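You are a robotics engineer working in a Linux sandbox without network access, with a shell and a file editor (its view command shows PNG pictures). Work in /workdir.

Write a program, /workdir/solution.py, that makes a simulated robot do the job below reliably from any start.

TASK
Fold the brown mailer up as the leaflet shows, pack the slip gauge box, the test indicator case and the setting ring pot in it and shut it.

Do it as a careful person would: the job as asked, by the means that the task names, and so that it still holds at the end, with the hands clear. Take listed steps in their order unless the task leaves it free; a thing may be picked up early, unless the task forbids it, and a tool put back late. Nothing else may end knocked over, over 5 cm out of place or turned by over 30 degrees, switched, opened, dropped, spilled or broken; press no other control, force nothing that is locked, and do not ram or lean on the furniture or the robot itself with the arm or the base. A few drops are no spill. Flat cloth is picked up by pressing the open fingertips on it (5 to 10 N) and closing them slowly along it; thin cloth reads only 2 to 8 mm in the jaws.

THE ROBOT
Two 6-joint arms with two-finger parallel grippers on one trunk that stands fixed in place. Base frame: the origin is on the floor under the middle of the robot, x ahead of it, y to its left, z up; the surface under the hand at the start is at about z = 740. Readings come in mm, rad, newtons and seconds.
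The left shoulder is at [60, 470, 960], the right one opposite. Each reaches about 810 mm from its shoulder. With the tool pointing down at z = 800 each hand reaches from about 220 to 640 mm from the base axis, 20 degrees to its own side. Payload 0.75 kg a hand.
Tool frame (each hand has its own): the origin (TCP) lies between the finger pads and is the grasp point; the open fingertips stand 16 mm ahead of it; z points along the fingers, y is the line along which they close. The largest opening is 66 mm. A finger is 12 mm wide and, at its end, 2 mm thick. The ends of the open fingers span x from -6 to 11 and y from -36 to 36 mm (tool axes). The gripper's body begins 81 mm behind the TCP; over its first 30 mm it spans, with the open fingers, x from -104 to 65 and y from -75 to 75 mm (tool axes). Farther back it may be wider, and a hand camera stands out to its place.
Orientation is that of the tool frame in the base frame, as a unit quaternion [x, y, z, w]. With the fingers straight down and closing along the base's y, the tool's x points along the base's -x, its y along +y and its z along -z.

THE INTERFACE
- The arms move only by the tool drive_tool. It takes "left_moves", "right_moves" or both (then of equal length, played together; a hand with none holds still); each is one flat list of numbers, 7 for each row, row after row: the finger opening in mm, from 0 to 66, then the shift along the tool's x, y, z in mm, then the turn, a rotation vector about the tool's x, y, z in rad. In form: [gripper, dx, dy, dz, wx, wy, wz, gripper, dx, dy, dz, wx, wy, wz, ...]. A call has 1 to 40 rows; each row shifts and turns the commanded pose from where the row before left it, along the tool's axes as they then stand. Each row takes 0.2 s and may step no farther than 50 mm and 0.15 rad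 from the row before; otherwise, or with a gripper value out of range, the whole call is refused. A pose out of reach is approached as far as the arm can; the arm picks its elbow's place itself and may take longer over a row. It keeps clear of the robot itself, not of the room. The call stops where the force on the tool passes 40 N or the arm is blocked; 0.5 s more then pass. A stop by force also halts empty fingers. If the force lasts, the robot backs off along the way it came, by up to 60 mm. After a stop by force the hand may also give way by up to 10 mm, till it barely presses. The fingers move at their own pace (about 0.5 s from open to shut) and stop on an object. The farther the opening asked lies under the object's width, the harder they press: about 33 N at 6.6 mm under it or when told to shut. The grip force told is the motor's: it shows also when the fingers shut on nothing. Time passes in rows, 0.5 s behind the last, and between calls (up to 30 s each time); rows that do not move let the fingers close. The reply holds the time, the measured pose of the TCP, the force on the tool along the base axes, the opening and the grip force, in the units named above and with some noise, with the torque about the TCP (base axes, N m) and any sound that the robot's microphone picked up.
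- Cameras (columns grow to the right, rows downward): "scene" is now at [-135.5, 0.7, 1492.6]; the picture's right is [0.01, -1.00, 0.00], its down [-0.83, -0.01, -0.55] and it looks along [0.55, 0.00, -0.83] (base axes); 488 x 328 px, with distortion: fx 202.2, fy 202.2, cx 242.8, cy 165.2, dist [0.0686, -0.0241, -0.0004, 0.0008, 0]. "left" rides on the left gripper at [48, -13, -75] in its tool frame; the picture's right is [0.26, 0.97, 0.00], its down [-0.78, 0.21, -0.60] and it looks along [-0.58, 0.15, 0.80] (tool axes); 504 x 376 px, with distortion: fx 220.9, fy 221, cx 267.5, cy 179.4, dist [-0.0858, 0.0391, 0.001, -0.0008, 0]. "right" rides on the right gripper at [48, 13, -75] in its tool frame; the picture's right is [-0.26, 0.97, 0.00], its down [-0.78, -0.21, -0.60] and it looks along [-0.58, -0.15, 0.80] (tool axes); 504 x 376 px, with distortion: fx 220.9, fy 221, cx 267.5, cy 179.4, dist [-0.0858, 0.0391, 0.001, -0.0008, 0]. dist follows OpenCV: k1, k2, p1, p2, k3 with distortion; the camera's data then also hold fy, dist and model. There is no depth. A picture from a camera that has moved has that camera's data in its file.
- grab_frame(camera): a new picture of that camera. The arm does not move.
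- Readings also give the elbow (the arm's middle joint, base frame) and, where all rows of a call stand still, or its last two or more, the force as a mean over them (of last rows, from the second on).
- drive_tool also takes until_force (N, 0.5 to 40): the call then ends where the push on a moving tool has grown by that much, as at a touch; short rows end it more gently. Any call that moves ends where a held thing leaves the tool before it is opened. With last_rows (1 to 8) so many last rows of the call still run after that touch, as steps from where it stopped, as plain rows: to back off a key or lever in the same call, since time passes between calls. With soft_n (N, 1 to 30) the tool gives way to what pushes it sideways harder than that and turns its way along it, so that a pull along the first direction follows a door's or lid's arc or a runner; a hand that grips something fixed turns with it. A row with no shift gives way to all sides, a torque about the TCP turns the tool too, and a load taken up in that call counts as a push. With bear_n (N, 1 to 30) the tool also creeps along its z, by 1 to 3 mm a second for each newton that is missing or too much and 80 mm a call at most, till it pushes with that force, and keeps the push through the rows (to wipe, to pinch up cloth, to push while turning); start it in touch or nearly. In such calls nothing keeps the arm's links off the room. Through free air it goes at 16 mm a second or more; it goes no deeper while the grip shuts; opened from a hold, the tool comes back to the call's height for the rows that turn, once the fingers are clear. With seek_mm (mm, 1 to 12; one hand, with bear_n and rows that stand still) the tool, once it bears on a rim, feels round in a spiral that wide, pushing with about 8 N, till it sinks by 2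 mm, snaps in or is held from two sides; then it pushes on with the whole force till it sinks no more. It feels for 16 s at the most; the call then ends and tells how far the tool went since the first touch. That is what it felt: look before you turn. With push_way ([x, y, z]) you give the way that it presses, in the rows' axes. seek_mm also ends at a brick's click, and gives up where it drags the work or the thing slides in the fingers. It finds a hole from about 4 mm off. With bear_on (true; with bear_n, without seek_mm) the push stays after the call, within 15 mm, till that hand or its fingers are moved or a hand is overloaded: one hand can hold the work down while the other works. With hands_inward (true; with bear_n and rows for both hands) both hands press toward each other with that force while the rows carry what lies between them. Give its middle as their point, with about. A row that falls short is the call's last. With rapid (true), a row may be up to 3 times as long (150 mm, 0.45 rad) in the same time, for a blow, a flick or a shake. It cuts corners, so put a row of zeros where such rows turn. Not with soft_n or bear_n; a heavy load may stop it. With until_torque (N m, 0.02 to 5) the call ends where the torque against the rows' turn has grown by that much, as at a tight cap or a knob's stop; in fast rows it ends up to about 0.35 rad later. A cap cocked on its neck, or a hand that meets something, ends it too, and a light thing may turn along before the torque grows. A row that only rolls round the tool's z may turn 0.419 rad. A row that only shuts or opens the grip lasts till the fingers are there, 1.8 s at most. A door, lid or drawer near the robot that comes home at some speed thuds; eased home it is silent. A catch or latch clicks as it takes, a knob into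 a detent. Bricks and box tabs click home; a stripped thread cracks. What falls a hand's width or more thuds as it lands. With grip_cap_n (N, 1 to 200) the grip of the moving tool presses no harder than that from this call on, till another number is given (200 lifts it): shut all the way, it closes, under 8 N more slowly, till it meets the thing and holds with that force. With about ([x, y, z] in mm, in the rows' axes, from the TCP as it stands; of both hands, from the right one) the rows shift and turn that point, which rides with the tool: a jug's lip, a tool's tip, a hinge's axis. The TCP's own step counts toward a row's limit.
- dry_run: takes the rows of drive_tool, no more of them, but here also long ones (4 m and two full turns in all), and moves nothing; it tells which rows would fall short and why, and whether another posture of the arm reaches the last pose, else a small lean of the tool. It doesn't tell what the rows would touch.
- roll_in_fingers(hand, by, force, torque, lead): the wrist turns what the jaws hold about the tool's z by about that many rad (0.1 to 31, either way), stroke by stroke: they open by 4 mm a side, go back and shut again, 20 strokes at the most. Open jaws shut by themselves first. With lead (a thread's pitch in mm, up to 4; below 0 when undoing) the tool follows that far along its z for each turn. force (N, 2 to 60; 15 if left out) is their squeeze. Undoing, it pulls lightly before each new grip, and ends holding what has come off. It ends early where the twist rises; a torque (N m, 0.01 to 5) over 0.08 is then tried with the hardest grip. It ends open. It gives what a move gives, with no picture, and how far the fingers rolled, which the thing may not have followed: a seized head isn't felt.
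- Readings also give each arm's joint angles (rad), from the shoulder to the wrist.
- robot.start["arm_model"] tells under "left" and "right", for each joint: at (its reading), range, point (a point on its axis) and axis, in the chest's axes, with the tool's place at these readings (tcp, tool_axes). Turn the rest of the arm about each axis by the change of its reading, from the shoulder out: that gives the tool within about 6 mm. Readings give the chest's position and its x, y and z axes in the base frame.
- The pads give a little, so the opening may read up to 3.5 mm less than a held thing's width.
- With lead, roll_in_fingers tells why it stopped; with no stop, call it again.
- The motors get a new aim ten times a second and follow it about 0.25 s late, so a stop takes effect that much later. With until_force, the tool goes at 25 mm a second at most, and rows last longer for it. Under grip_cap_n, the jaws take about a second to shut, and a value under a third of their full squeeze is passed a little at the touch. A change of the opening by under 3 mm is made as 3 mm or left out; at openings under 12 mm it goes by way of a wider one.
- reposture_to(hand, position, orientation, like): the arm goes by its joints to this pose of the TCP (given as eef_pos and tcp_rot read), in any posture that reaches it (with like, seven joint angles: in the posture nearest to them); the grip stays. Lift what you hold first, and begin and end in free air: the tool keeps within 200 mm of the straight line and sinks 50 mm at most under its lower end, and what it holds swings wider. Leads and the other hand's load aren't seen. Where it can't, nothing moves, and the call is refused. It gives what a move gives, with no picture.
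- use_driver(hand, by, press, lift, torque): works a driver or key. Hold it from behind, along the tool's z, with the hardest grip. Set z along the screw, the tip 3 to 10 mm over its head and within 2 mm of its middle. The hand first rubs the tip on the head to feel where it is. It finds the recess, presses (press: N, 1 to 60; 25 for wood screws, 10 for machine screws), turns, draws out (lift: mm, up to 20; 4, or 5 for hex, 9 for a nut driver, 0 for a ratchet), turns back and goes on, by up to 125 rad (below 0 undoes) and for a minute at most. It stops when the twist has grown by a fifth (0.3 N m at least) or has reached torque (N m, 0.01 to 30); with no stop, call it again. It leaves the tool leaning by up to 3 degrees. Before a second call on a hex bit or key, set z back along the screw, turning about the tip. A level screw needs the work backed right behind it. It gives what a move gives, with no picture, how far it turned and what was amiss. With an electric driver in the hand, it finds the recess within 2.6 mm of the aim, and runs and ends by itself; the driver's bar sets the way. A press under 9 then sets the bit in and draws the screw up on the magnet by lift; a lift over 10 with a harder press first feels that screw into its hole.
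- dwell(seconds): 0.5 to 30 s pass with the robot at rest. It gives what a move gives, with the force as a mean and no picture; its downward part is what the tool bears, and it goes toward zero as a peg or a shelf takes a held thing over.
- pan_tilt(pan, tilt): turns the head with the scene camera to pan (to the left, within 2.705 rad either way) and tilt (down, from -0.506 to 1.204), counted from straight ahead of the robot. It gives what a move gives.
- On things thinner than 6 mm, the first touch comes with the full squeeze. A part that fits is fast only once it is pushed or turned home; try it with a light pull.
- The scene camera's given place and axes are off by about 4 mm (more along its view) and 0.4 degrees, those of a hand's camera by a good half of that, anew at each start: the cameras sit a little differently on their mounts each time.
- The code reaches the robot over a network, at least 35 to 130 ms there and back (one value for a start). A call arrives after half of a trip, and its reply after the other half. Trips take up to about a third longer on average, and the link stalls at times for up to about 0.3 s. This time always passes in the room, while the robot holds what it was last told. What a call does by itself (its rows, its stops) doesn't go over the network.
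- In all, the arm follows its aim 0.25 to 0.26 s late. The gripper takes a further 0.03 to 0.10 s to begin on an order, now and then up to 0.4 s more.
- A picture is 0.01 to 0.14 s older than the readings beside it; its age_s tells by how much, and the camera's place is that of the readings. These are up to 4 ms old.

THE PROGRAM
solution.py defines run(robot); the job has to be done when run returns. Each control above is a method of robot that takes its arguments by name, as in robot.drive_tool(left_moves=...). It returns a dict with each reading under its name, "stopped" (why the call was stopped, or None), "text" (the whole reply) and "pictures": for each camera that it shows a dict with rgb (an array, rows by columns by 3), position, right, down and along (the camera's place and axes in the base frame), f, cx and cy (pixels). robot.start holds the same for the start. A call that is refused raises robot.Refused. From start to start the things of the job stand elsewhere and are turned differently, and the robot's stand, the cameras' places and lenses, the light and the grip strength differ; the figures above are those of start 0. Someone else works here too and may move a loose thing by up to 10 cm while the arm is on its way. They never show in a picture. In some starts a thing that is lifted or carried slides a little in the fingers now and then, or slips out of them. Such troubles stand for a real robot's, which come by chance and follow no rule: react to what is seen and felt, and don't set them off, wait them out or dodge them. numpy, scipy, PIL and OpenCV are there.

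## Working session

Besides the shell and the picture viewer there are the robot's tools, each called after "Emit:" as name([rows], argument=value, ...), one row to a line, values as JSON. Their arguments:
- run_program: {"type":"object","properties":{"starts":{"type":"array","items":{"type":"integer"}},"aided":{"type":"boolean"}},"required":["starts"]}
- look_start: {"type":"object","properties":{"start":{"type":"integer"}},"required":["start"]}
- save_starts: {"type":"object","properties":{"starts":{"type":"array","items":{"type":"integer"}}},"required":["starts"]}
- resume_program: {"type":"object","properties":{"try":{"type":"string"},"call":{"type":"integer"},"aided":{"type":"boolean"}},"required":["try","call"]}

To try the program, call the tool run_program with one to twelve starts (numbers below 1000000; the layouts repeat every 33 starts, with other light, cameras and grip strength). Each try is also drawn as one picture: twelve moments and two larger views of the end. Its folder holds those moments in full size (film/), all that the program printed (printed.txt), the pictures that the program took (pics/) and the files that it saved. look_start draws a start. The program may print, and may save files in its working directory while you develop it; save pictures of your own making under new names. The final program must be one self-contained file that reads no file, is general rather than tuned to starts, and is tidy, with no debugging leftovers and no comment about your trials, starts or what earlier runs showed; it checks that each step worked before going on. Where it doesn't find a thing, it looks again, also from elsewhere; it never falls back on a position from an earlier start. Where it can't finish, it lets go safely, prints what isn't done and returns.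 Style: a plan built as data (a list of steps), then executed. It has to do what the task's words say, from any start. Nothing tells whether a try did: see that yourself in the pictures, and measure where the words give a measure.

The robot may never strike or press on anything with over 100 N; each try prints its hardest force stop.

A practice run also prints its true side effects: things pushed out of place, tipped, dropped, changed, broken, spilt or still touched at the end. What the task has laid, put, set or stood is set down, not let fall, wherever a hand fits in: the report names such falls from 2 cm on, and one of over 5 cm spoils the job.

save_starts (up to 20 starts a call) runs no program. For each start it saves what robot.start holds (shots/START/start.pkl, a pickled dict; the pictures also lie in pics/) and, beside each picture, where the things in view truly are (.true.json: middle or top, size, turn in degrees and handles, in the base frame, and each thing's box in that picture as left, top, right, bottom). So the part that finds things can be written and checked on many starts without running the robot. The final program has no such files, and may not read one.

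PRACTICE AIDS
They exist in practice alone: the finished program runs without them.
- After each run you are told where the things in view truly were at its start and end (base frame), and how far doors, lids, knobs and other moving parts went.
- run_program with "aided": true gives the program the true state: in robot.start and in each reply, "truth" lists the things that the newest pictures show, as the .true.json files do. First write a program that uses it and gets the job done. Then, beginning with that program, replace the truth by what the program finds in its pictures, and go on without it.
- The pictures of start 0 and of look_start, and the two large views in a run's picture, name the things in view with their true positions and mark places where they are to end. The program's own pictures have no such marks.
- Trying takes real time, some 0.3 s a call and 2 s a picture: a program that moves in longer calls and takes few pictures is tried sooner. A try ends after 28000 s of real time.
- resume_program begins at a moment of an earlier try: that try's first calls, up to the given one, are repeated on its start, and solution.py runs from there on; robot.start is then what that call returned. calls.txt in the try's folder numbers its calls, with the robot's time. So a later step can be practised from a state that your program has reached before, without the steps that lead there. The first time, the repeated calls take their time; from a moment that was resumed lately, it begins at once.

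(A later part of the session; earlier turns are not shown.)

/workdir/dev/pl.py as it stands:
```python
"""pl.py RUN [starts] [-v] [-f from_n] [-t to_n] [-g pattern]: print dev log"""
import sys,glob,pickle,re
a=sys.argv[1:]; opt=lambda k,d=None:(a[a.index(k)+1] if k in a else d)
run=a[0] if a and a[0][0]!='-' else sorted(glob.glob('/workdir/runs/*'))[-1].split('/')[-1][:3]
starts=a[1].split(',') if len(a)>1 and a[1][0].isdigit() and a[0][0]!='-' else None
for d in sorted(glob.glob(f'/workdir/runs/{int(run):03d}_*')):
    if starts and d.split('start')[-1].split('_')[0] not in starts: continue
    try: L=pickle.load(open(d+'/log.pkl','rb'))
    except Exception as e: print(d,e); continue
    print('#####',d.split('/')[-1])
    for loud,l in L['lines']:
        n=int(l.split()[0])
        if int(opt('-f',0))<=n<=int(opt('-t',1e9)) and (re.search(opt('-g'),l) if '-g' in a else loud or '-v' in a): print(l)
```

Emit:
run_program(starts=[14,26,28,3,31,6], aided=true)

```text
start 14: the program ran to its end; ended at 880 s after 536 calls; force stops 1, the hardest at 43 N; side effects: parcel tray was pushed out of place; picture: runs/071_start14/film.png
truly, at the start (base frame, mm): brown mailer middle [339.0, -64.0, 741.0], turned -86.0 degrees; slip gauge box middle [423.0, 226.0, 754.0], turned 83.0 degrees; brown mailer inside top [343.0, -64.0, 743.0], turned -86.0 degrees; test indicator case middle [502.0, 211.0, 754.0], turned 74.0 degrees; setting ring pot middle [579.0, 197.0, 754.0], turned 79.0 degrees; brown mailer left inner wall middle [326.0, 120.0, 741.0], turned to 0.0 degrees (shut 90.0, open 0.0); brown mailer front wall middle [256.0, -69.0, 741.0], turned to 0.0 degrees (shut 90.0, open 0.0); brown mailer left wall top middle [328.0,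 91.0, 741.0], turned to 0.0 degrees (shut 90.0, open 0.0); outgoing tray middle [502.0, 211.0, 747.0], turned 79.0 degrees; brown mailer left outer wall middle [330.0, 61.0, 741.0], turned to -0.0 degrees (shut 90.0, open 0.0); brown mailer left front ear middle [249.0, 50.0, 741.0], turned to -0.0 degrees (shut 90.0, open 0.0); brown mailer left back ear middle [412.0, 61.0, 741.0], turned to 0.0 degrees (shut 90.0, open 0.0); brown mailer right front ear middle [265.0, -189.0, 741.0], turned to -0.0 degrees (shut 90.0, open 0.0); red banana plug middle [502.0, 345.0, 746.0], turned -90.0 degrees; brown mailer back wall middle [422.0, -58.0, 741.0], turned to -0.0 degrees (shut 90.0, open 0.0); brown mailer right outer wall middle [347.0, -189.0, 741.0], turned to -0.0 degrees (shut 90.0, open 0.0)
truly, at the end (base frame, mm): brown mailer middle [391.0, -20.0, 741.0], turned -89.0 degrees; slip gauge box middle [396.0, -78.0, 753.0], turned 2.0 degrees; brown mailer inside top [395.0, -20.0, 743.0], turned -89.0 degrees; test indicator case middle [396.0, 35.0, 753.0], turned -1.0 degrees; setting ring pot middle [394.0, -23.0, 753.0], turned -1.0 degrees; brown mailer left lid wing middle [427.0, 81.0, 849.0], turned to 42.5 degrees (shut 90.0, open 0.0); brown mailer right lid wing middle [430.0, -121.0, 849.0], turned to 42.0 degrees (shut 90.0, open 0.0); brown mailer tuck flap middle [416.0, -20.0, 917.0], turned to 47.5 degrees (shut 90.0, open 0.0); brown mailer left wall top middle [389.0, 75.0, 795.0], turned to 79.7 degrees (shut 90.0, open 0.0); brown mailer right wall top middle [392.0, -116.0, 795.0], turned to 80.2 degrees (shut 90.0, open 0.0); brown mailer lid middle [441.0, -20.0, 849.0], turned to 7.3 degrees (shut 90.0, open 0.0); brown mailer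 left outer wall middle [389.0, 78.0, 768.0], turned to 89.6 degrees (shut 90.0, open 0.0); brown mailer left inner wall middle [389.0, 71.0, 770.0], turned to 99.4 degrees (shut 90.0, open 0.0); brown mailer right front ear middle [361.0, -116.0, 767.0], turned to 89.5 degrees (shut 90.0, open 0.0); brown mailer right inner wall middle [392.0, -112.0, 770.0], turned to 98.9 degrees (shut 90.0, open 0.0); brown mailer right outer wall middle [393.0, -119.0, 768.0], turned to 89.5 degrees (shut 90.0, open 0.0)
truly, parts that move: brown mailer left inner wall turns from 90 (shut) to 0 (open) degrees: 0 at the start, 0 to 110 on the way, 99.4 at the end; brown mailer front wall turns from 90 (shut) to 0 (open) degrees: 0 at the start, 0 to 90.9 on the way, 89.8 at the end; brown mailer left wall top turns from 90 (shut) to 0 (open) degrees: 0 at the start, -0.5 to 95.8 on the way, 79.7 at the end; brown mailer left outer wall turns from 90 (shut) to 0 (open) degrees: -0 at the start, -0 to 90.5 on the way, 89.6 at the end; brown mailer left front ear turns from 90 (shut) to 0 (open) degrees: -0 at the start, -0 to 154.1 on the way, 89.5 at the end; brown mailer left back ear turns from 90 (shut) to 0 (open) degrees: 0 at the start, -73.6 to 153.3 on the way, 89.5 at the end; brown mailer right front ear turns from 90 (shut) to 0 (open) degrees: -0 at the start, -0 to 151.5 on the way, 89.5 at the end; brown mailer back wall turns from 90 (shut) to 0 (open) degrees: -0 at the start, -0 to 161 on the way, 89.5 at the end

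start 26: the program ran to its end; ended at 574 s after 340 calls; force stops 0; side effects: parcel tray was pushed out of place; picture: runs/071_start26/film.png
truly, at the start (base frame, mm): brown mailer middle [358.0, -87.0, 741.0], turned -54.0 degrees; slip gauge box middle [419.0, 230.0, 754.0], turned 91.0 degrees; brown mailer inside top [362.0, -85.0, 743.0], turned -54.0 degrees; test indicator case middle [499.0, 226.0, 754.0], turned 82.0 degrees; setting ring pot middle [577.0, 221.0, 754.0], turned 87.0 degrees; brown mailer front wall middle [291.0, -136.0, 741.0], turned to 0.0 degrees (shut 90.0, open 0.0); brown mailer back wall middle [426.0, -38.0, 741.0], turned to -0.0 degrees (shut 90.0, open 0.0); brown mailer right front ear middle [363.0, -232.0, 741.0], turned to -0.0 degrees (shut 90.0, open 0.0); brown mailer right outer wall middle [432.0, -188.0, 741.0], turned to -0.0 degrees (shut 90.0, open 0.0); brown mailer left front ear middle [222.0, -38.0, 741.0], turned to -0.0 degrees (shut 90.0, open 0.0); brown mailer left outer wall middle [285.0, 14.0, 741.0], turned to -0.0 degrees (shut 90.0, open 0.0); brown mailer right wall top middle [450.0, -212.0, 741.0], turned to 0.0 degrees (shut 90.0, open 0.0); brown mailer right back ear middle [495.0, -136.0, 741.0], turned to 0.0 degrees (shut 90.0, open 0.0); brown mailer left wall top middle [267.0, 38.0, 741.0], turned to 0.0 degrees (shut 90.0, open 0.0); brown mailer left back ear middle [354.0, 58.0, 741.0], turned to 0.0 degrees (shut 90.0, open 0.0); brown mailer right inner wall middle [467.0, -236.0, 741.0], turned to 0.0 degrees (shut 90.0, open 0.0)
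truly, at the end (base frame, mm): brown mailer middle [396.0, -84.0, 741.0], turned -90.0 degrees; slip gauge box middle [257.0, 364.0, 754.0], turned 93.0 degrees; brown mailer inside top [400.0, -84.0, 743.0], turned -90.0 degrees; test indicator case middle [336.0, 362.0, 754.0], turned 84.0 degrees; setting ring pot middle [414.0, 360.0, 754.0], turned 88.0 degrees; brown mailer left lid wing middle [452.0, 22.0, 851.0], turned to 0.1 degrees (shut 90.0, open 0.0); brown mailer right lid wing middle [452.0, -191.0, 851.0], turned to 1.4 degrees (shut 90.0, open 0.0); brown mailer tuck flap middle [452.0, -84.0, 927.0], turned to 1.3 degrees (shut 90.0, open 0.0); brown mailer right wall top middle [396.0, -180.0, 795.0], turned to 78.0 degrees (shut 90.0, open 0.0); brown mailer lid middle [452.0, -84.0, 849.0], turned to 0.4 degrees (shut 90.0, open 0.0); brown mailer right front ear middle [361.0, -179.0, 770.0], turned to 89.8 degrees (shut 90.0, open 0.0); brown mailer right inner wall middle [396.0, -176.0, 770.0], turned to 101.0 degrees (shut 90.0, open 0.0); brown mailer right outer wall middle [396.0, -183.0, 768.0], turned to 89.6 degrees (shut 90.0, open 0.0); brown mailer left front ear middle [361.0, 10.0, 770.0], turned to 91.3 degrees (shut 90.0, open 0.0); brown mailer left back ear middle [428.0, 11.0, 767.0], turned to 89.4 degrees (shut 90.0, open 0.0); brown mailer left outer wall middle [396.0, 41.0, 742.0], turned to 0.5 degrees (shut 90.0, open 0.0)
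truly, parts that move: brown mailer front wall turns from 90 (shut) to 0 (open) degrees: 0 at the start, 0 to 91 on the way, 82.9 at the end; brown mailer back wall turns from 90 (shut) to 0 (open) degrees: -0 at the start, -0 to 157.9 on the way, 89.7 at the end; brown mailer right front ear turns from 90 (shut) to 0 (open) degrees: -0 at the start, -0 to 150.9 on the way, 89.8 at the end; brown mailer right outer wall turns from 90 (shut) to 0 (open) degrees: -0 at the start, -0 to 90.5 on the way, 89.6 at the end; brown mailer left front ear turns from 90 (shut) to 0 (open) degrees: -0 at the start, -0 to 155.2 on the way, 91.3 at the end; brown mailer left outer wall turns from 90 (shut) to 0 (open) degrees: -0 at the start, -0 to 5 on the way, 0.5 at the end; brown mailer right wall top turns from 90 (shut) to 0 (open) degrees: 0 at the start, 0 to 98.9 on the way, 78 at the end; brown mailer right back ear turns from 90 (shut) to 0 (open) degrees: 0 at the start, -62.3 to 152.2 on the way, 89.5 at the end

start 28: the program ran to its end; ended at 521 s after 307 calls; force stops 1, the hardest at 44 N; side effects: parcel tray was pushed out of place; picture: runs/071_start28/film.png
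truly, at the start (base frame, mm): brown mailer middle [389.0, -111.0, 741.0], turned -93.0 degrees; slip gauge box middle [415.0, 173.0, 754.0], turned 168.0 degrees; brown mailer inside top [393.0, -111.0, 743.0], turned -93.0 degrees; test indicator case middle [437.0, 250.0, 754.0], turned 159.0 degrees; setting ring pot middle [458.0, 326.0, 754.0], turned 164.0 degrees; outgoing tray middle [437.0, 250.0, 747.0], turned 164.0 degrees; brown mailer front wall middle [307.0, -106.0, 741.0], turned to -0.0 degrees (shut 90.0, open 0.0); brown mailer left front ear middle [315.0, 13.0, 741.0], turned to -0.0 degrees (shut 90.0, open 0.0); brown mailer left inner wall middle [400.0, 73.0, 741.0], turned to 0.0 degrees (shut 90.0, open 0.0); red banana plug middle [602.0, 295.0, 746.0], turned -90.0 degrees; brown mailer left outer wall middle [397.0, 14.0, 741.0], turned to -0.0 degrees (shut 90.0, open 0.0); red banana plug middle [602.0, 335.0, 746.0], turned -90.0 degrees; brown mailer left wall top middle [399.0, 44.0, 741.0], turned to 0.0 degrees (shut 90.0, open 0.0); yellow banana plug middle [602.0, 380.0, 746.0], turned -90.0 degrees; brown mailer right front ear middle [301.0, -226.0, 741.0], turned to -0.0 degrees (shut 90.0, open 0.0); yellow banana plug middle [602.0, 420.0, 746.0], turned -90.0 degrees
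truly, at the end (base frame, mm): brown mailer middle [414.0, -79.0, 741.0], turned -92.0 degrees; slip gauge box middle [397.0, 334.0, 754.0], turned -176.0 degrees; brown mailer inside top [418.0, -79.0, 743.0], turned -92.0 degrees; test indicator case middle [397.0, 415.0, 754.0], turned 175.0 degrees; setting ring pot middle [396.0, 493.0, 754.0], turned -180.0 degrees; brown mailer right inner wall middle [409.0, -196.0, 809.0], turned to 54.2 degrees (shut 90.0, open 0.0); brown mailer right wall top middle [408.0, -212.0, 786.0], turned to 24.3 degrees (shut 90.0, open 0.0); brown mailer left lid wing middle [524.0, 23.0, 839.0], turned to 0.1 degrees (shut 90.0, open 0.0); brown mailer left front ear middle [365.0, 18.0, 777.0], turned to 90.4 degrees (shut 90.0, open 0.0); brown mailer right front ear middle [357.0, -175.0, 776.0], turned to 81.4 degrees (shut 90.0, open 0.0); brown mailer right lid wing middle [516.0, -189.0, 839.0], turned to -1.5 degrees (shut 90.0, open 0.0); brown mailer left back ear middle [463.0, 14.0, 775.0], turned to 90.3 degrees (shut 90.0, open 0.0); brown mailer right outer wall middle [409.0, -194.0, 762.0], turned to 50.2 degrees (shut 90.0, open 0.0); brown mailer right back ear middle [455.0, -177.0, 775.0], turned to 86.7 degrees (shut 90.0, open 0.0); brown mailer tuck flap middle [554.0, -84.0, 907.0], turned to 0.8 degrees (shut 90.0, open 0.0); brown mailer lid middle [519.0, -83.0, 838.0], turned to -1.0 degrees (shut 90.0, open 0.0)
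truly, parts that move: brown mailer front wall turns from 90 (shut) to 0 (open) degrees: -0 at the start, -0 to 90.6 on the way, 52.6 at the end; brown mailer left front ear turns from 90 (shut) to 0 (open) degrees: -0 at the start, -0 to 153.6 on the way, 90.4 at the end; brown mailer left inner wall turns from 90 (shut) to 0 (open) degrees: 0 at the start, 0 to 0.9 on the way, 0.8 at the end; brown mailer left outer wall turns from 90 (shut) to 0 (open) degrees: -0 at the start, -0.1 to 4.5 on the way, 0.1 at the end; brown mailer left wall top turns from 90 (shut) to 0 (open) degrees: 0 at the start, -0.8 to 0.2 on the way, -0.7 at the end; brown mailer right front ear turns from 90 (shut) to 0 (open) degrees: -0 at the start, -0 to 98.3 on the way, 81.4 at the end; brown mailer left back ear turns from 90 (shut) to 0 (open) degrees: 0 at the start, -73.9 to 152.9 on the way, 90.3 at the end; brown mailer back wall turns from 90 (shut) to 0 (open) degrees: -0 at the start, -0 to 161 on the way, 63.6 at the end

start 3: the program ran to its end; ended at 556 s after 324 calls; force stops 2, the hardest at 44 N; side effects: parcel tray was pushed out of place; picture: runs/071_start3/film.png
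truly, at the start (base frame, mm): brown mailer middle [360.0, -369.0, 741.0], turned -96.0 degrees; slip gauge box middle [526.0, 2.0, 754.0], turned -90.0 degrees; brown mailer inside top [364.0, -369.0, 743.0], turned -96.0 degrees; test indicator case middle [446.0, 7.0, 754.0], turned -99.0 degrees; setting ring pot middle [369.0, 13.0, 754.0], turned -94.0 degrees; outgoing tray middle [446.0, 7.0, 747.0], turned -94.0 degrees; brown mailer front wall middle [278.0, -360.0, 741.0], turned to 0.0 degrees (shut 90.0, open 0.0); brown mailer left front ear middle [290.0, -241.0, 741.0], turned to -0.0 degrees (shut 90.0, open 0.0); brown mailer left inner wall middle [378.0, -185.0, 741.0], turned to 0.0 degrees (shut 90.0, open 0.0); brown mailer left outer wall middle [372.0, -244.0, 741.0], turned to -0.0 degrees (shut 90.0, open 0.0); brown mailer back wall middle [443.0, -377.0, 741.0], turned to -0.0 degrees (shut 90.0, open 0.0); brown mailer left wall top middle [375.0, -214.0, 741.0], turned to 0.0 degrees (shut 90.0, open 0.0); brown mailer right front ear middle [267.0, -480.0, 741.0], turned to -0.0 degrees (shut 90.0, open 0.0); brown mailer right outer wall middle [348.0, -493.0, 741.0], turned to -0.0 degrees (shut 90.0, open 0.0); brown mailer left back ear middle [453.0, -258.0, 741.0], turned to 0.0 degrees (shut 90.0, open 0.0); red banana plug middle [502.0, 145.0, 746.0], turned -90.0 degrees
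truly, at the end (base frame, mm): brown mailer middle [416.0, -67.0, 741.0], turned -94.0 degrees; slip gauge box middle [437.0, 319.0, 754.0], turned -87.0 degrees; brown mailer inside top [420.0, -68.0, 743.0], turned -94.0 degrees; test indicator case middle [357.0, 321.0, 754.0], turned -96.0 degrees; setting ring pot middle [279.0, 323.0, 754.0], turned -91.0 degrees; brown mailer right inner wall middle [408.0, -185.0, 809.0], turned to 54.9 degrees (shut 90.0, open 0.0); brown mailer left lid wing middle [525.0, 32.0, 840.0], turned to 0.2 degrees (shut 90.0, open 0.0); brown mailer right wall top middle [407.0, -201.0, 785.0], turned to 24.5 degrees (shut 90.0, open 0.0); brown mailer left front ear middle [369.0, 30.0, 777.0], turned to 91.2 degrees (shut 90.0, open 0.0); brown mailer right lid wing middle [512.0, -180.0, 840.0], turned to -1.5 degrees (shut 90.0, open 0.0); brown mailer right front ear middle [357.0, -162.0, 776.0], turned to 83.4 degrees (shut 90.0, open 0.0); brown mailer left back ear middle [466.0, 25.0, 775.0], turned to 89.8 degrees (shut 90.0, open 0.0); brown mailer right outer wall middle [408.0, -183.0, 762.0], turned to 49.8 degrees (shut 90.0, open 0.0); brown mailer tuck flap middle [551.0, -76.0, 909.0], turned to 0.9 degrees (shut 90.0, open 0.0); brown mailer right back ear middle [454.0, -166.0, 775.0], turned to 86.7 degrees (shut 90.0, open 0.0); brown mailer lid middle [518.0, -74.0, 839.0], turned to -1.1 degrees (shut 90.0, open 0.0)
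truly, parts that move: brown mailer front wall turns from 90 (shut) to 0 (open) degrees: 0 at the start, 0 to 91 on the way, 52.6 at the end; brown mailer left front ear turns from 90 (shut) to 0 (open) degrees: -0 at the start, -0 to 154.4 on the way, 91.2 at the end; brown mailer left inner wall turns from 90 (shut) to 0 (open) degrees: 0 at the start, 0 to 0.5 on the way, 0.5 at the end; brown mailer left outer wall turns from 90 (shut) to 0 (open) degrees: -0 at the start, -0.1 to 4.9 on the way, 0.1 at the end; brown mailer back wall turns from 90 (shut) to 0 (open) degrees: -0 at the start, -0.1 to 160.1 on the way, 65.3 at the end; brown mailer left wall top turns from 90 (shut) to 0 (open) degrees: 0 at the start, -0.5 to 0.3 on the way, -0.2 at the end; brown mailer right front ear turns from 90 (shut) to 0 (open) degrees: -0 at the start, -0 to 152.1 on the way, 83.4 at the end; brown mailer right outer wall turns from 90 (shut) to 0 (open) degrees: -0 at the start, -0 to 90.9 on the way, 49.8 at the end

start 31: the program ran to its end; ended at 585 s after 346 calls; force stops 1, the hardest at 50 N; side effects: parcel tray was pushed out of place; picture: runs/071_start31/film.png
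truly, at the start (base frame, mm): brown mailer middle [471.0, -247.0, 741.0], turned 129.0 degrees; slip gauge box middle [453.0, 45.0, 754.0], turned 99.0 degrees; brown mailer inside top [467.0, -250.0, 743.0], turned 129.0 degrees; test indicator case middle [533.0, 52.0, 754.0], turned 90.0 degrees; setting ring pot middle [610.0, 58.0, 754.0], turned 95.0 degrees; brown mailer back wall middle [406.0, -299.0, 741.0], turned to -0.0 degrees (shut 90.0, open 0.0); brown mailer right back ear middle [332.0, -205.0, 741.0], turned to 0.0 degrees (shut 90.0, open 0.0); brown mailer right outer wall middle [393.0, -150.0, 741.0], turned to -0.0 degrees (shut 90.0, open 0.0); brown mailer lid middle [342.0, -350.0, 741.0], turned to -0.0 degrees (shut 90.0, open 0.0); brown mailer right lid wing middle [275.0, -268.0, 741.0], turned to 0.0 degrees (shut 90.0, open 0.0); brown mailer right wall top middle [374.0, -126.0, 741.0], turned to 0.0 degrees (shut 90.0, open 0.0); brown mailer right inner wall middle [356.0, -103.0, 741.0], turned to 0.0 degrees (shut 90.0, open 0.0); brown mailer front wall middle [535.0, -196.0, 741.0], turned to 0.0 degrees (shut 90.0, open 0.0); brown mailer left back ear middle [481.0, -392.0, 741.0], turned to 0.0 degrees (shut 90.0, open 0.0); brown mailer right front ear middle [460.0, -103.0, 741.0], turned to -0.0 degrees (shut 90.0, open 0.0); brown mailer tuck flap middle [281.0, -398.0, 741.0], turned to -0.0 degrees (shut 90.0, open 0.0)
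truly, at the end (base frame, mm): brown mailer middle [413.0, -68.0, 741.0], turned -94.0 degrees; slip gauge box middle [318.0, 353.0, 754.0], turned 94.0 degrees; brown mailer inside top [417.0, -69.0, 743.0], turned -94.0 degrees; test indicator case middle [398.0, 353.0, 754.0], turned 85.0 degrees; setting ring pot middle [476.0, 354.0, 754.0], turned 89.0 degrees; brown mailer right inner wall middle [404.0, -184.0, 808.0], turned to 57.2 degrees (shut 90.0, open 0.0); brown mailer right wall top middle [403.0, -201.0, 786.0], turned to 24.2 degrees (shut 90.0, open 0.0); brown mailer left lid wing middle [527.0, 29.0, 839.0], turned to 0.1 degrees (shut 90.0, open 0.0); brown mailer left front ear middle [369.0, 30.0, 777.0], turned to 90.9 degrees (shut 90.0, open 0.0); brown mailer right front ear middle [354.0, -162.0, 776.0], turned to 84.1 degrees (shut 90.0, open 0.0); brown mailer right lid wing middle [511.0, -183.0, 839.0], turned to -1.5 degrees (shut 90.0, open 0.0); brown mailer left back ear middle [466.0, 23.0, 775.0], turned to 89.9 degrees (shut 90.0, open 0.0); brown mailer right outer wall middle [404.0, -183.0, 762.0], turned to 50.4 degrees (shut 90.0, open 0.0); brown mailer tuck flap middle [554.0, -79.0, 907.0], turned to 0.9 degrees (shut 90.0, open 0.0); brown mailer right back ear middle [451.0, -168.0, 775.0], turned to 86.2 degrees (shut 90.0, open 0.0); brown mailer lid middle [519.0, -77.0, 838.0], turned to -1.1 degrees (shut 90.0, open 0.0)
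truly, parts that move: brown mailer back wall turns from 90 (shut) to 0 (open) degrees: -0 at the start, -2.3 to 159.2 on the way, 63.5 at the end; brown mailer right back ear turns from 90 (shut) to 0 (open) degrees: 0 at the start, -31.8 to 154.2 on the way, 86.2 at the end; brown mailer right outer wall turns from 90 (shut) to 0 (open) degrees: -0 at the start, -0.2 to 90.8 on the way, 50.4 at the end; brown mailer lid turns from 90 (shut) to 0 (open) degrees: -0 at the start, -4.6 to 1.9 on the way, -1.1 at the end; brown mailer right lid wing turns from 90 (shut) to 0 (open) degrees: 0 at the start, -3.7 to 0.2 on the way, -1.5 at the end; brown mailer right wall top turns from 90 (shut) to 0 (open) degrees: 0 at the start, -5 to 24.2 on the way, 24.2 at the end; brown mailer right inner wall turns from 90 (shut) to 0 (open) degrees: 0 at the start, -5.8 to 102.7 on the way, 57.2 at the end; brown mailer front wall turns from 90 (shut) to 0 (open) degrees: 0 at the start, 0 to 91 on the way, 52.9 at the end

start 6: the program ran to its end; ended at 634 s after 367 calls; force stops 1, the hardest at 48 N; side effects: kelvin yellow lead a on the floor; kelvin yellow lead b on the floor; kelvin red lead a on the floor; kelvin red lead b on the floor; kelvin yellow lead on the floor; kelvin red lead on the floor; picture: runs/071_start6/film.png
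truly, at the start (base frame, mm): brown mailer middle [312.0, -312.0, 741.0], turned -107.0 degrees; slip gauge box middle [437.0, 12.0, 754.0], turned -91.0 degrees; brown mailer inside top [316.0, -313.0, 743.0], turned -107.0 degrees; test indicator case middle [358.0, 19.0, 754.0], turned -100.0 degrees; setting ring pot middle [280.0, 26.0, 754.0], turned -95.0 degrees; outgoing tray middle [358.0, 19.0, 747.0], turned -95.0 degrees; brown mailer left inner wall middle [365.0, -136.0, 741.0], turned to 0.0 degrees (shut 90.0, open 0.0); brown mailer left front ear middle [268.0, -174.0, 741.0], turned to -0.0 degrees (shut 90.0, open 0.0); brown mailer left wall top middle [356.0, -164.0, 741.0], turned to 0.0 degrees (shut 90.0, open 0.0); brown mailer left outer wall middle [348.0, -192.0, 741.0], turned to -0.0 degrees (shut 90.0, open 0.0); red banana plug middle [452.0, 145.0, 746.0], turned -90.0 degrees; red banana plug middle [452.0, 185.0, 746.0], turned -90.0 degrees; brown mailer right back ear middle [356.0, -450.0, 741.0], turned to 0.0 degrees (shut 90.0, open 0.0); brown mailer back wall middle [392.0, -336.0, 741.0], turned to -0.0 degrees (shut 90.0, open 0.0); brown mailer right lid wing middle [440.0, -461.0, 741.0], turned to 0.0 degrees (shut 90.0, open 0.0); brown mailer lid middle [469.0, -359.0, 741.0], turned to -0.0 degrees (shut 90.0, open 0.0)
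truly, at the end (base frame, mm): brown mailer middle [388.0, -70.0, 741.0], turned -93.0 degrees; slip gauge box middle [395.0, 313.0, 754.0], turned -88.0 degrees; brown mailer inside top [392.0, -71.0, 743.0], turned -93.0 degrees; test indicator case middle [315.0, 317.0, 754.0], turned -97.0 degrees; setting ring pot middle [236.0, 321.0, 754.0], turned -93.0 degrees; brown mailer right inner wall middle [381.0, -188.0, 809.0], turned to 53.6 degrees (shut 90.0, open 0.0); brown mailer left lid wing middle [500.0, 30.0, 839.0], turned to 0.2 degrees (shut 90.0, open 0.0); brown mailer right wall top middle [380.0, -204.0, 786.0], turned to 24.4 degrees (shut 90.0, open 0.0); brown mailer left front ear middle [341.0, 26.0, 777.0], turned to 92.9 degrees (shut 90.0, open 0.0); brown mailer right lid wing middle [488.0, -183.0, 839.0], turned to -1.5 degrees (shut 90.0, open 0.0); brown mailer right front ear middle [330.0, -165.0, 776.0], turned to 82.4 degrees (shut 90.0, open 0.0); brown mailer left back ear middle [439.0, 23.0, 775.0], turned to 86.9 degrees (shut 90.0, open 0.0); brown mailer right outer wall middle [381.0, -186.0, 762.0], turned to 50.0 degrees (shut 90.0, open 0.0); brown mailer right back ear middle [428.0, -169.0, 775.0], turned to 87.1 degrees (shut 90.0, open 0.0); brown mailer tuck flap middle [529.0, -78.0, 907.0], turned to 0.8 degrees (shut 90.0, open 0.0); brown mailer lid middle [493.0, -76.0, 838.0], turned to -0.9 degrees (shut 90.0, open 0.0)
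truly, parts that move: brown mailer left inner wall turns from 90 (shut) to 0 (open) degrees: 0 at the start, 0 to 0.6 on the way, 0.4 at the end; brown mailer left front ear turns from 90 (shut) to 0 (open) degrees: -0 at the start, -0 to 157.6 on the way, 92.9 at the end; brown mailer left wall top turns from 90 (shut) to 0 (open) degrees: 0 at the start, -0.5 to 0 on the way, -0.4 at the end; brown mailer left outer wall turns from 90 (shut) to 0 (open) degrees: -0 at the start, -0 to 4.7 on the way, 0 at the end; brown mailer right back ear turns from 90 (shut) to 0 (open) degrees: 0 at the start, -76.3 to 152.5 on the way, 87.1 at the end; brown mailer back wall turns from 90 (shut) to 0 (open) degrees: -0 at the start, -0 to 161.7 on the way, 63.4 at the end; brown mailer right lid wing turns from 90 (shut) to 0 (open) degrees: 0 at the start, -2.5 to 0.2 on the way, -1.5 at the end; brown mailer lid turns from 90 (shut) to 0 (open) degrees: -0 at the start, -3.4 to 1.9 on the way, -0.9 at the end
```

```bash
cd /workdir; python3 dev/pl.py 71 -g '!!|Trace' | cut -c1-150; python3 dev/pl.py 71 28 -v -f 270 -g '^\d+  |!!' | cut -c1-150;  python3 dev/pl.py 71 26 -v -f 305 -g '^\d+  |!!' | cut -c1-140
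```

```text
##### 071_start14
86 !! slide the blank between the hands: stopped in row 25 (right hand): the force on the tool passed its limit at 43 N (the readings are from after t
519 !! fold the wings in and lower the lid: a wing is not between the fingers
536 !! Stopped (fold the wings in and lower the lid). Not done: fold the wings in and lower the lid; shut the lid; clear the tray's place; slide the t
##### 071_start26
340 !! Stopped (roll the right wall and lock it). Not done: roll the right wall and lock it; roll the left wall and lock it; bring the box to the midd
##### 071_start28
290 !! roll the right wall and lock it: stopped in row 4 (right hand): the force on the tool passed its limit at 44 N (the readings are from after the
307 !! Stopped (roll the right wall and lock it). Not done: roll the right wall and lock it; roll the left wall and lock it; bring the box to the midd
##### 071_start3
82 !! slide the blank between the hands: stopped in row 29 (left hand): the force on the tool passed its limit at 41 N (the readings are from after th
307 !! roll the right wall and lock it: stopped in row 4 (right hand): the force on the tool passed its limit at 44 N (the readings are from after the
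324 !! Stopped (roll the right wall and lock it). Not done: roll the right wall and lock it; roll the left wall and lock it; bring the box to the midd
##### 071_start31
329 !! roll the right wall and lock it: stopped in row 4 (right hand): the force on the tool passed its limit at 50 N (the readings are from after the
346 !! Stopped (roll the right wall and lock it). Not done: roll the right wall and lock it; roll the left wall and lock it; bring the box to the midd
##### 071_start6
238 !! turn the box to face the robot: the front wall is not between the fingers
350 !! roll the right wall and lock it: stopped in row 4 (right hand): the force on the tool passed its limit at 48 N (the readings are from after the
367 !! Stopped (roll the right wall and lock it). Not done: roll the right wall and lock it; roll the left wall and lock it; bring the box to the midd
##### 071_start28
272  front l -52,-63,17 e1,12,4 F-0,2,4 g2.2 box-1,-2,-0 t0 F=77 B=84 lfe=90 lbe=90 rfe=90
276  carried l -51,-54,17 e2,2,1 F3,2,4 g2.2 box2,3,-2 t0 F=90 B=84 lfe=90 lbe=90 rfe=90
279  square r 76,69,53 e6,10,7 F0,7,2 g0.0 box-1,1,-2 t0 F=89 B=48 L=-4 lfe=90 lbe=90 rfe=90 rbe=83 rw=-3
283  tilt l -54,-55,31 e1,1,1 F5,4,-2 g2.2 box0,2,-1 t7 F=85 B=62 lfe=90 lbe=90 lo=4 rfe=90
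286  under r 198,3,5 e4,3,-2 F2,-3,1 g0.0 box-2,2,-1 t0 F=90 B=63 lfe=90 lbe=90 rfe=90 rbe=71 ro=9 rt=5 ri=4
287  stood r 103,-1,88 e-2,-1,-1 F3,-3,2 g35.6 box-2,2,-1 t0 F=90 lfe=90 lbe=90 rfe=90 rbe=92 ro=90 rt=12 ri=10
288  rolled r 89,1,47 e-8,1,10 F3,-6,16 g55.8 box-2,2,-1 t0 F=90 lfe=90 lbe=90 rfe=98 rbe=94 ro=91 rt=27 ri=90
290 !! roll the right wall and lock it: stopped in row 4 (right hand): the force on the tool passed its limit at 44 N (the readings are from after the
290  trouble l -57,-51,17 e0,0,0 F0,-0,1 g2.2 box-8,9,2 t0 F=89 B=63 lfe=90 lbe=90 rfe=92 rbe=92 ro=90 rt=22 ri=94
290  trouble r 73,14,46 e0,0,0 F-2,1,4 g47.2 box-8,9,2 t0 F=89 B=63 lfe=90 lbe=90 rfe=92 rbe=92 ro=90 rt=22 ri=94
307 !! Stopped (roll the right wall and lock it). Not done: roll the right wall and lock it; roll the left wall and lock it; bring the box to the midd
##### 071_start26
305  square r 71,61,45 e1,3,0 F-2,7,-2 g0.0 box-0,-1,-1 t1 F=91 B=92 L=4 lfe=91 lbe=89 rfe=89 rbe=90 rw=2
309  tilt l -54,-55,30 e1,1,0 F5,3,-0 g2.0 box-1,1,0 t7 F=85 B=91 lfe=91 lbe=89 lo=5
312  under r 196,2,4 e1,2,-2 F1,-2,1 g0.0 box-4,1,0 t0 F=90 B=91 lfe=91 lbe=89 rfe=89 rbe=90 ro=8 rt=4 ri=4
313  stood r 102,-1,87 e-3,-1,-2 F4,-3,2 g35.7 box-4,1,0 t0 F=90 lfe=91 lbe=89 rfe=90 rbe=90 ro=90 rt=10 ri=8
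314  rolled r 93,1,38 e-5,1,1 F-2,-1,3 g56.4 box-4,1,0 t0 F=90 lfe=91 lbe=89 rfe=89 rbe=90 ro=87 rt=90 ri=41
316  low r 80,2,9 e-0,2,0 F0,-1,3 g32.0 box-4,1,0 t0 F=91 B=91 lfe=91 lbe=89 rfe=90 rbe=90 ro=90 rt=99 ri=55
317  rock r 89,7,8 e5,7,-1 F-0,3,-3 g8.2 box-7,3,2 t0 F=91 B=90 lfe=91 lbe=89 rfe=90 rbe=90 ro=90 rt=70 ri=110
318  rock r 91,0,9 e-5,0,1 F0,-1,-1 g8.8 box-4,-0,0 t0 F=91 B=90 lfe=91 lbe=89 rfe=90 rbe=90 ro=90 rt=71 ri=109
319  rock r 91,1,9 e-1,1,-1 F-4,4,-5 g8.8 box-4,-0,0 t0 F=91 B=90 lfe=91 lbe=89 rfe=90 rbe=90 ro=90 rt=70 ri=110
320  rock r 92,-1,9 e-4,-1,0 F2,-1,2 g8.8 box-3,-1,-1 t0 F=91 B=90 lfe=91 lbe=89 rfe=90 rbe=90 ro=90 rt=75 ri=105
321  rock r 91,-0,8 e-1,-0,-1 F-3,3,-4 g8.8 box-3,-1,-1 t0 F=91 B=90 lfe=91 lbe=89 rfe=90 rbe=90 ro=90 rt=74 ri=106
322  rock r 93,-1,9 e-6,-1,1 F-1,-1,-0 g9.5 box-3,-1,-1 t0 F=91 B=90 lfe=91 lbe=89 rfe=90 rbe=90 ro=90 rt=77 ri=104
323  rock r 91,-1,8 e-0,-1,-2 F-4,3,-4 g10.5 box-3,-1,-1 t0 F=91 B=90 lfe=91 lbe=89 rfe=90 rbe=90 ro=90 rt=75 ri=105
324  rock r 93,-1,9 e-5,-1,1 F2,-2,1 g9.5 box-3,-1,0 t0 F=91 B=90 lfe=91 lbe=89 rfe=90 rbe=90 ro=90 rt=78 ri=102
326  rock r 92,1,8 e1,1,-1 F2,-3,0 g8.2 box-3,-0,0 t0 F=91 B=90 lfe=91 lbe=89 rfe=90 rbe=90 ro=90 rt=78 ri=102
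340 !! Stopped (roll the right wall and lock it). Not done: roll the right wall and lock it; roll the left wall and lock it; bring the box t
```

```bash
cd /workdir; ls; wc -l src/*; ls dev; ls runs | tail -20
```

```text
__pycache__
dev
pics
runs
shots
solution.py
src
start0
  105 src/d_dev.py
  130 src/p1_geometry.py
  322 src/p2_arms.py
  110 src/p3_mailer.py
  231 src/p4_vision.py
  228 src/p5_job.py
  432 src/p6_fold.py
  257 src/p7_pack.py
  118 src/p8_plan.py
   29 src/x1.py
 1962 total
b.sh
base.py
bot.py
cal24.py
coll.py
drift.py
e1.py
e10.py
e11.py
e12.py
e13.py
e14.py
e15.py
e16.py
e17.py
e18.py
e19.py
e2.py
e20.py
e21.py
e22.py
e23.py
e24.py
e25.py
e26.py
e27.py
e28.py
e29.py
e3.py
e30.py
e31.py
e32.py
e33.py
e34.py
e4.py
e5.py
e6.py
e7.py
e8.py
e9.py
ed.py
env.py
fake.py
fk.py
fk_extra.py
flat.py
grid.py
lg.py
lib1.py
lib2.py
mk.sh
model.py
mont.py
pl.py
plan.py
pq.sh
pr.sh
pw.sh
rs.py
s1.py
s1a.py
s2.py
s3.py
s4.py
s5.py
s6.py
s7.py
tr.py
txt.py
067_start24
068_start24
069_start14
069_start26
069_start28
069_start3
069_start31
069_start9
070_start14
070_start26
070_start28
070_start3
070_start31
070_start9
071_start14
071_start26
071_start28
071_start3
071_start31
071_start6
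```

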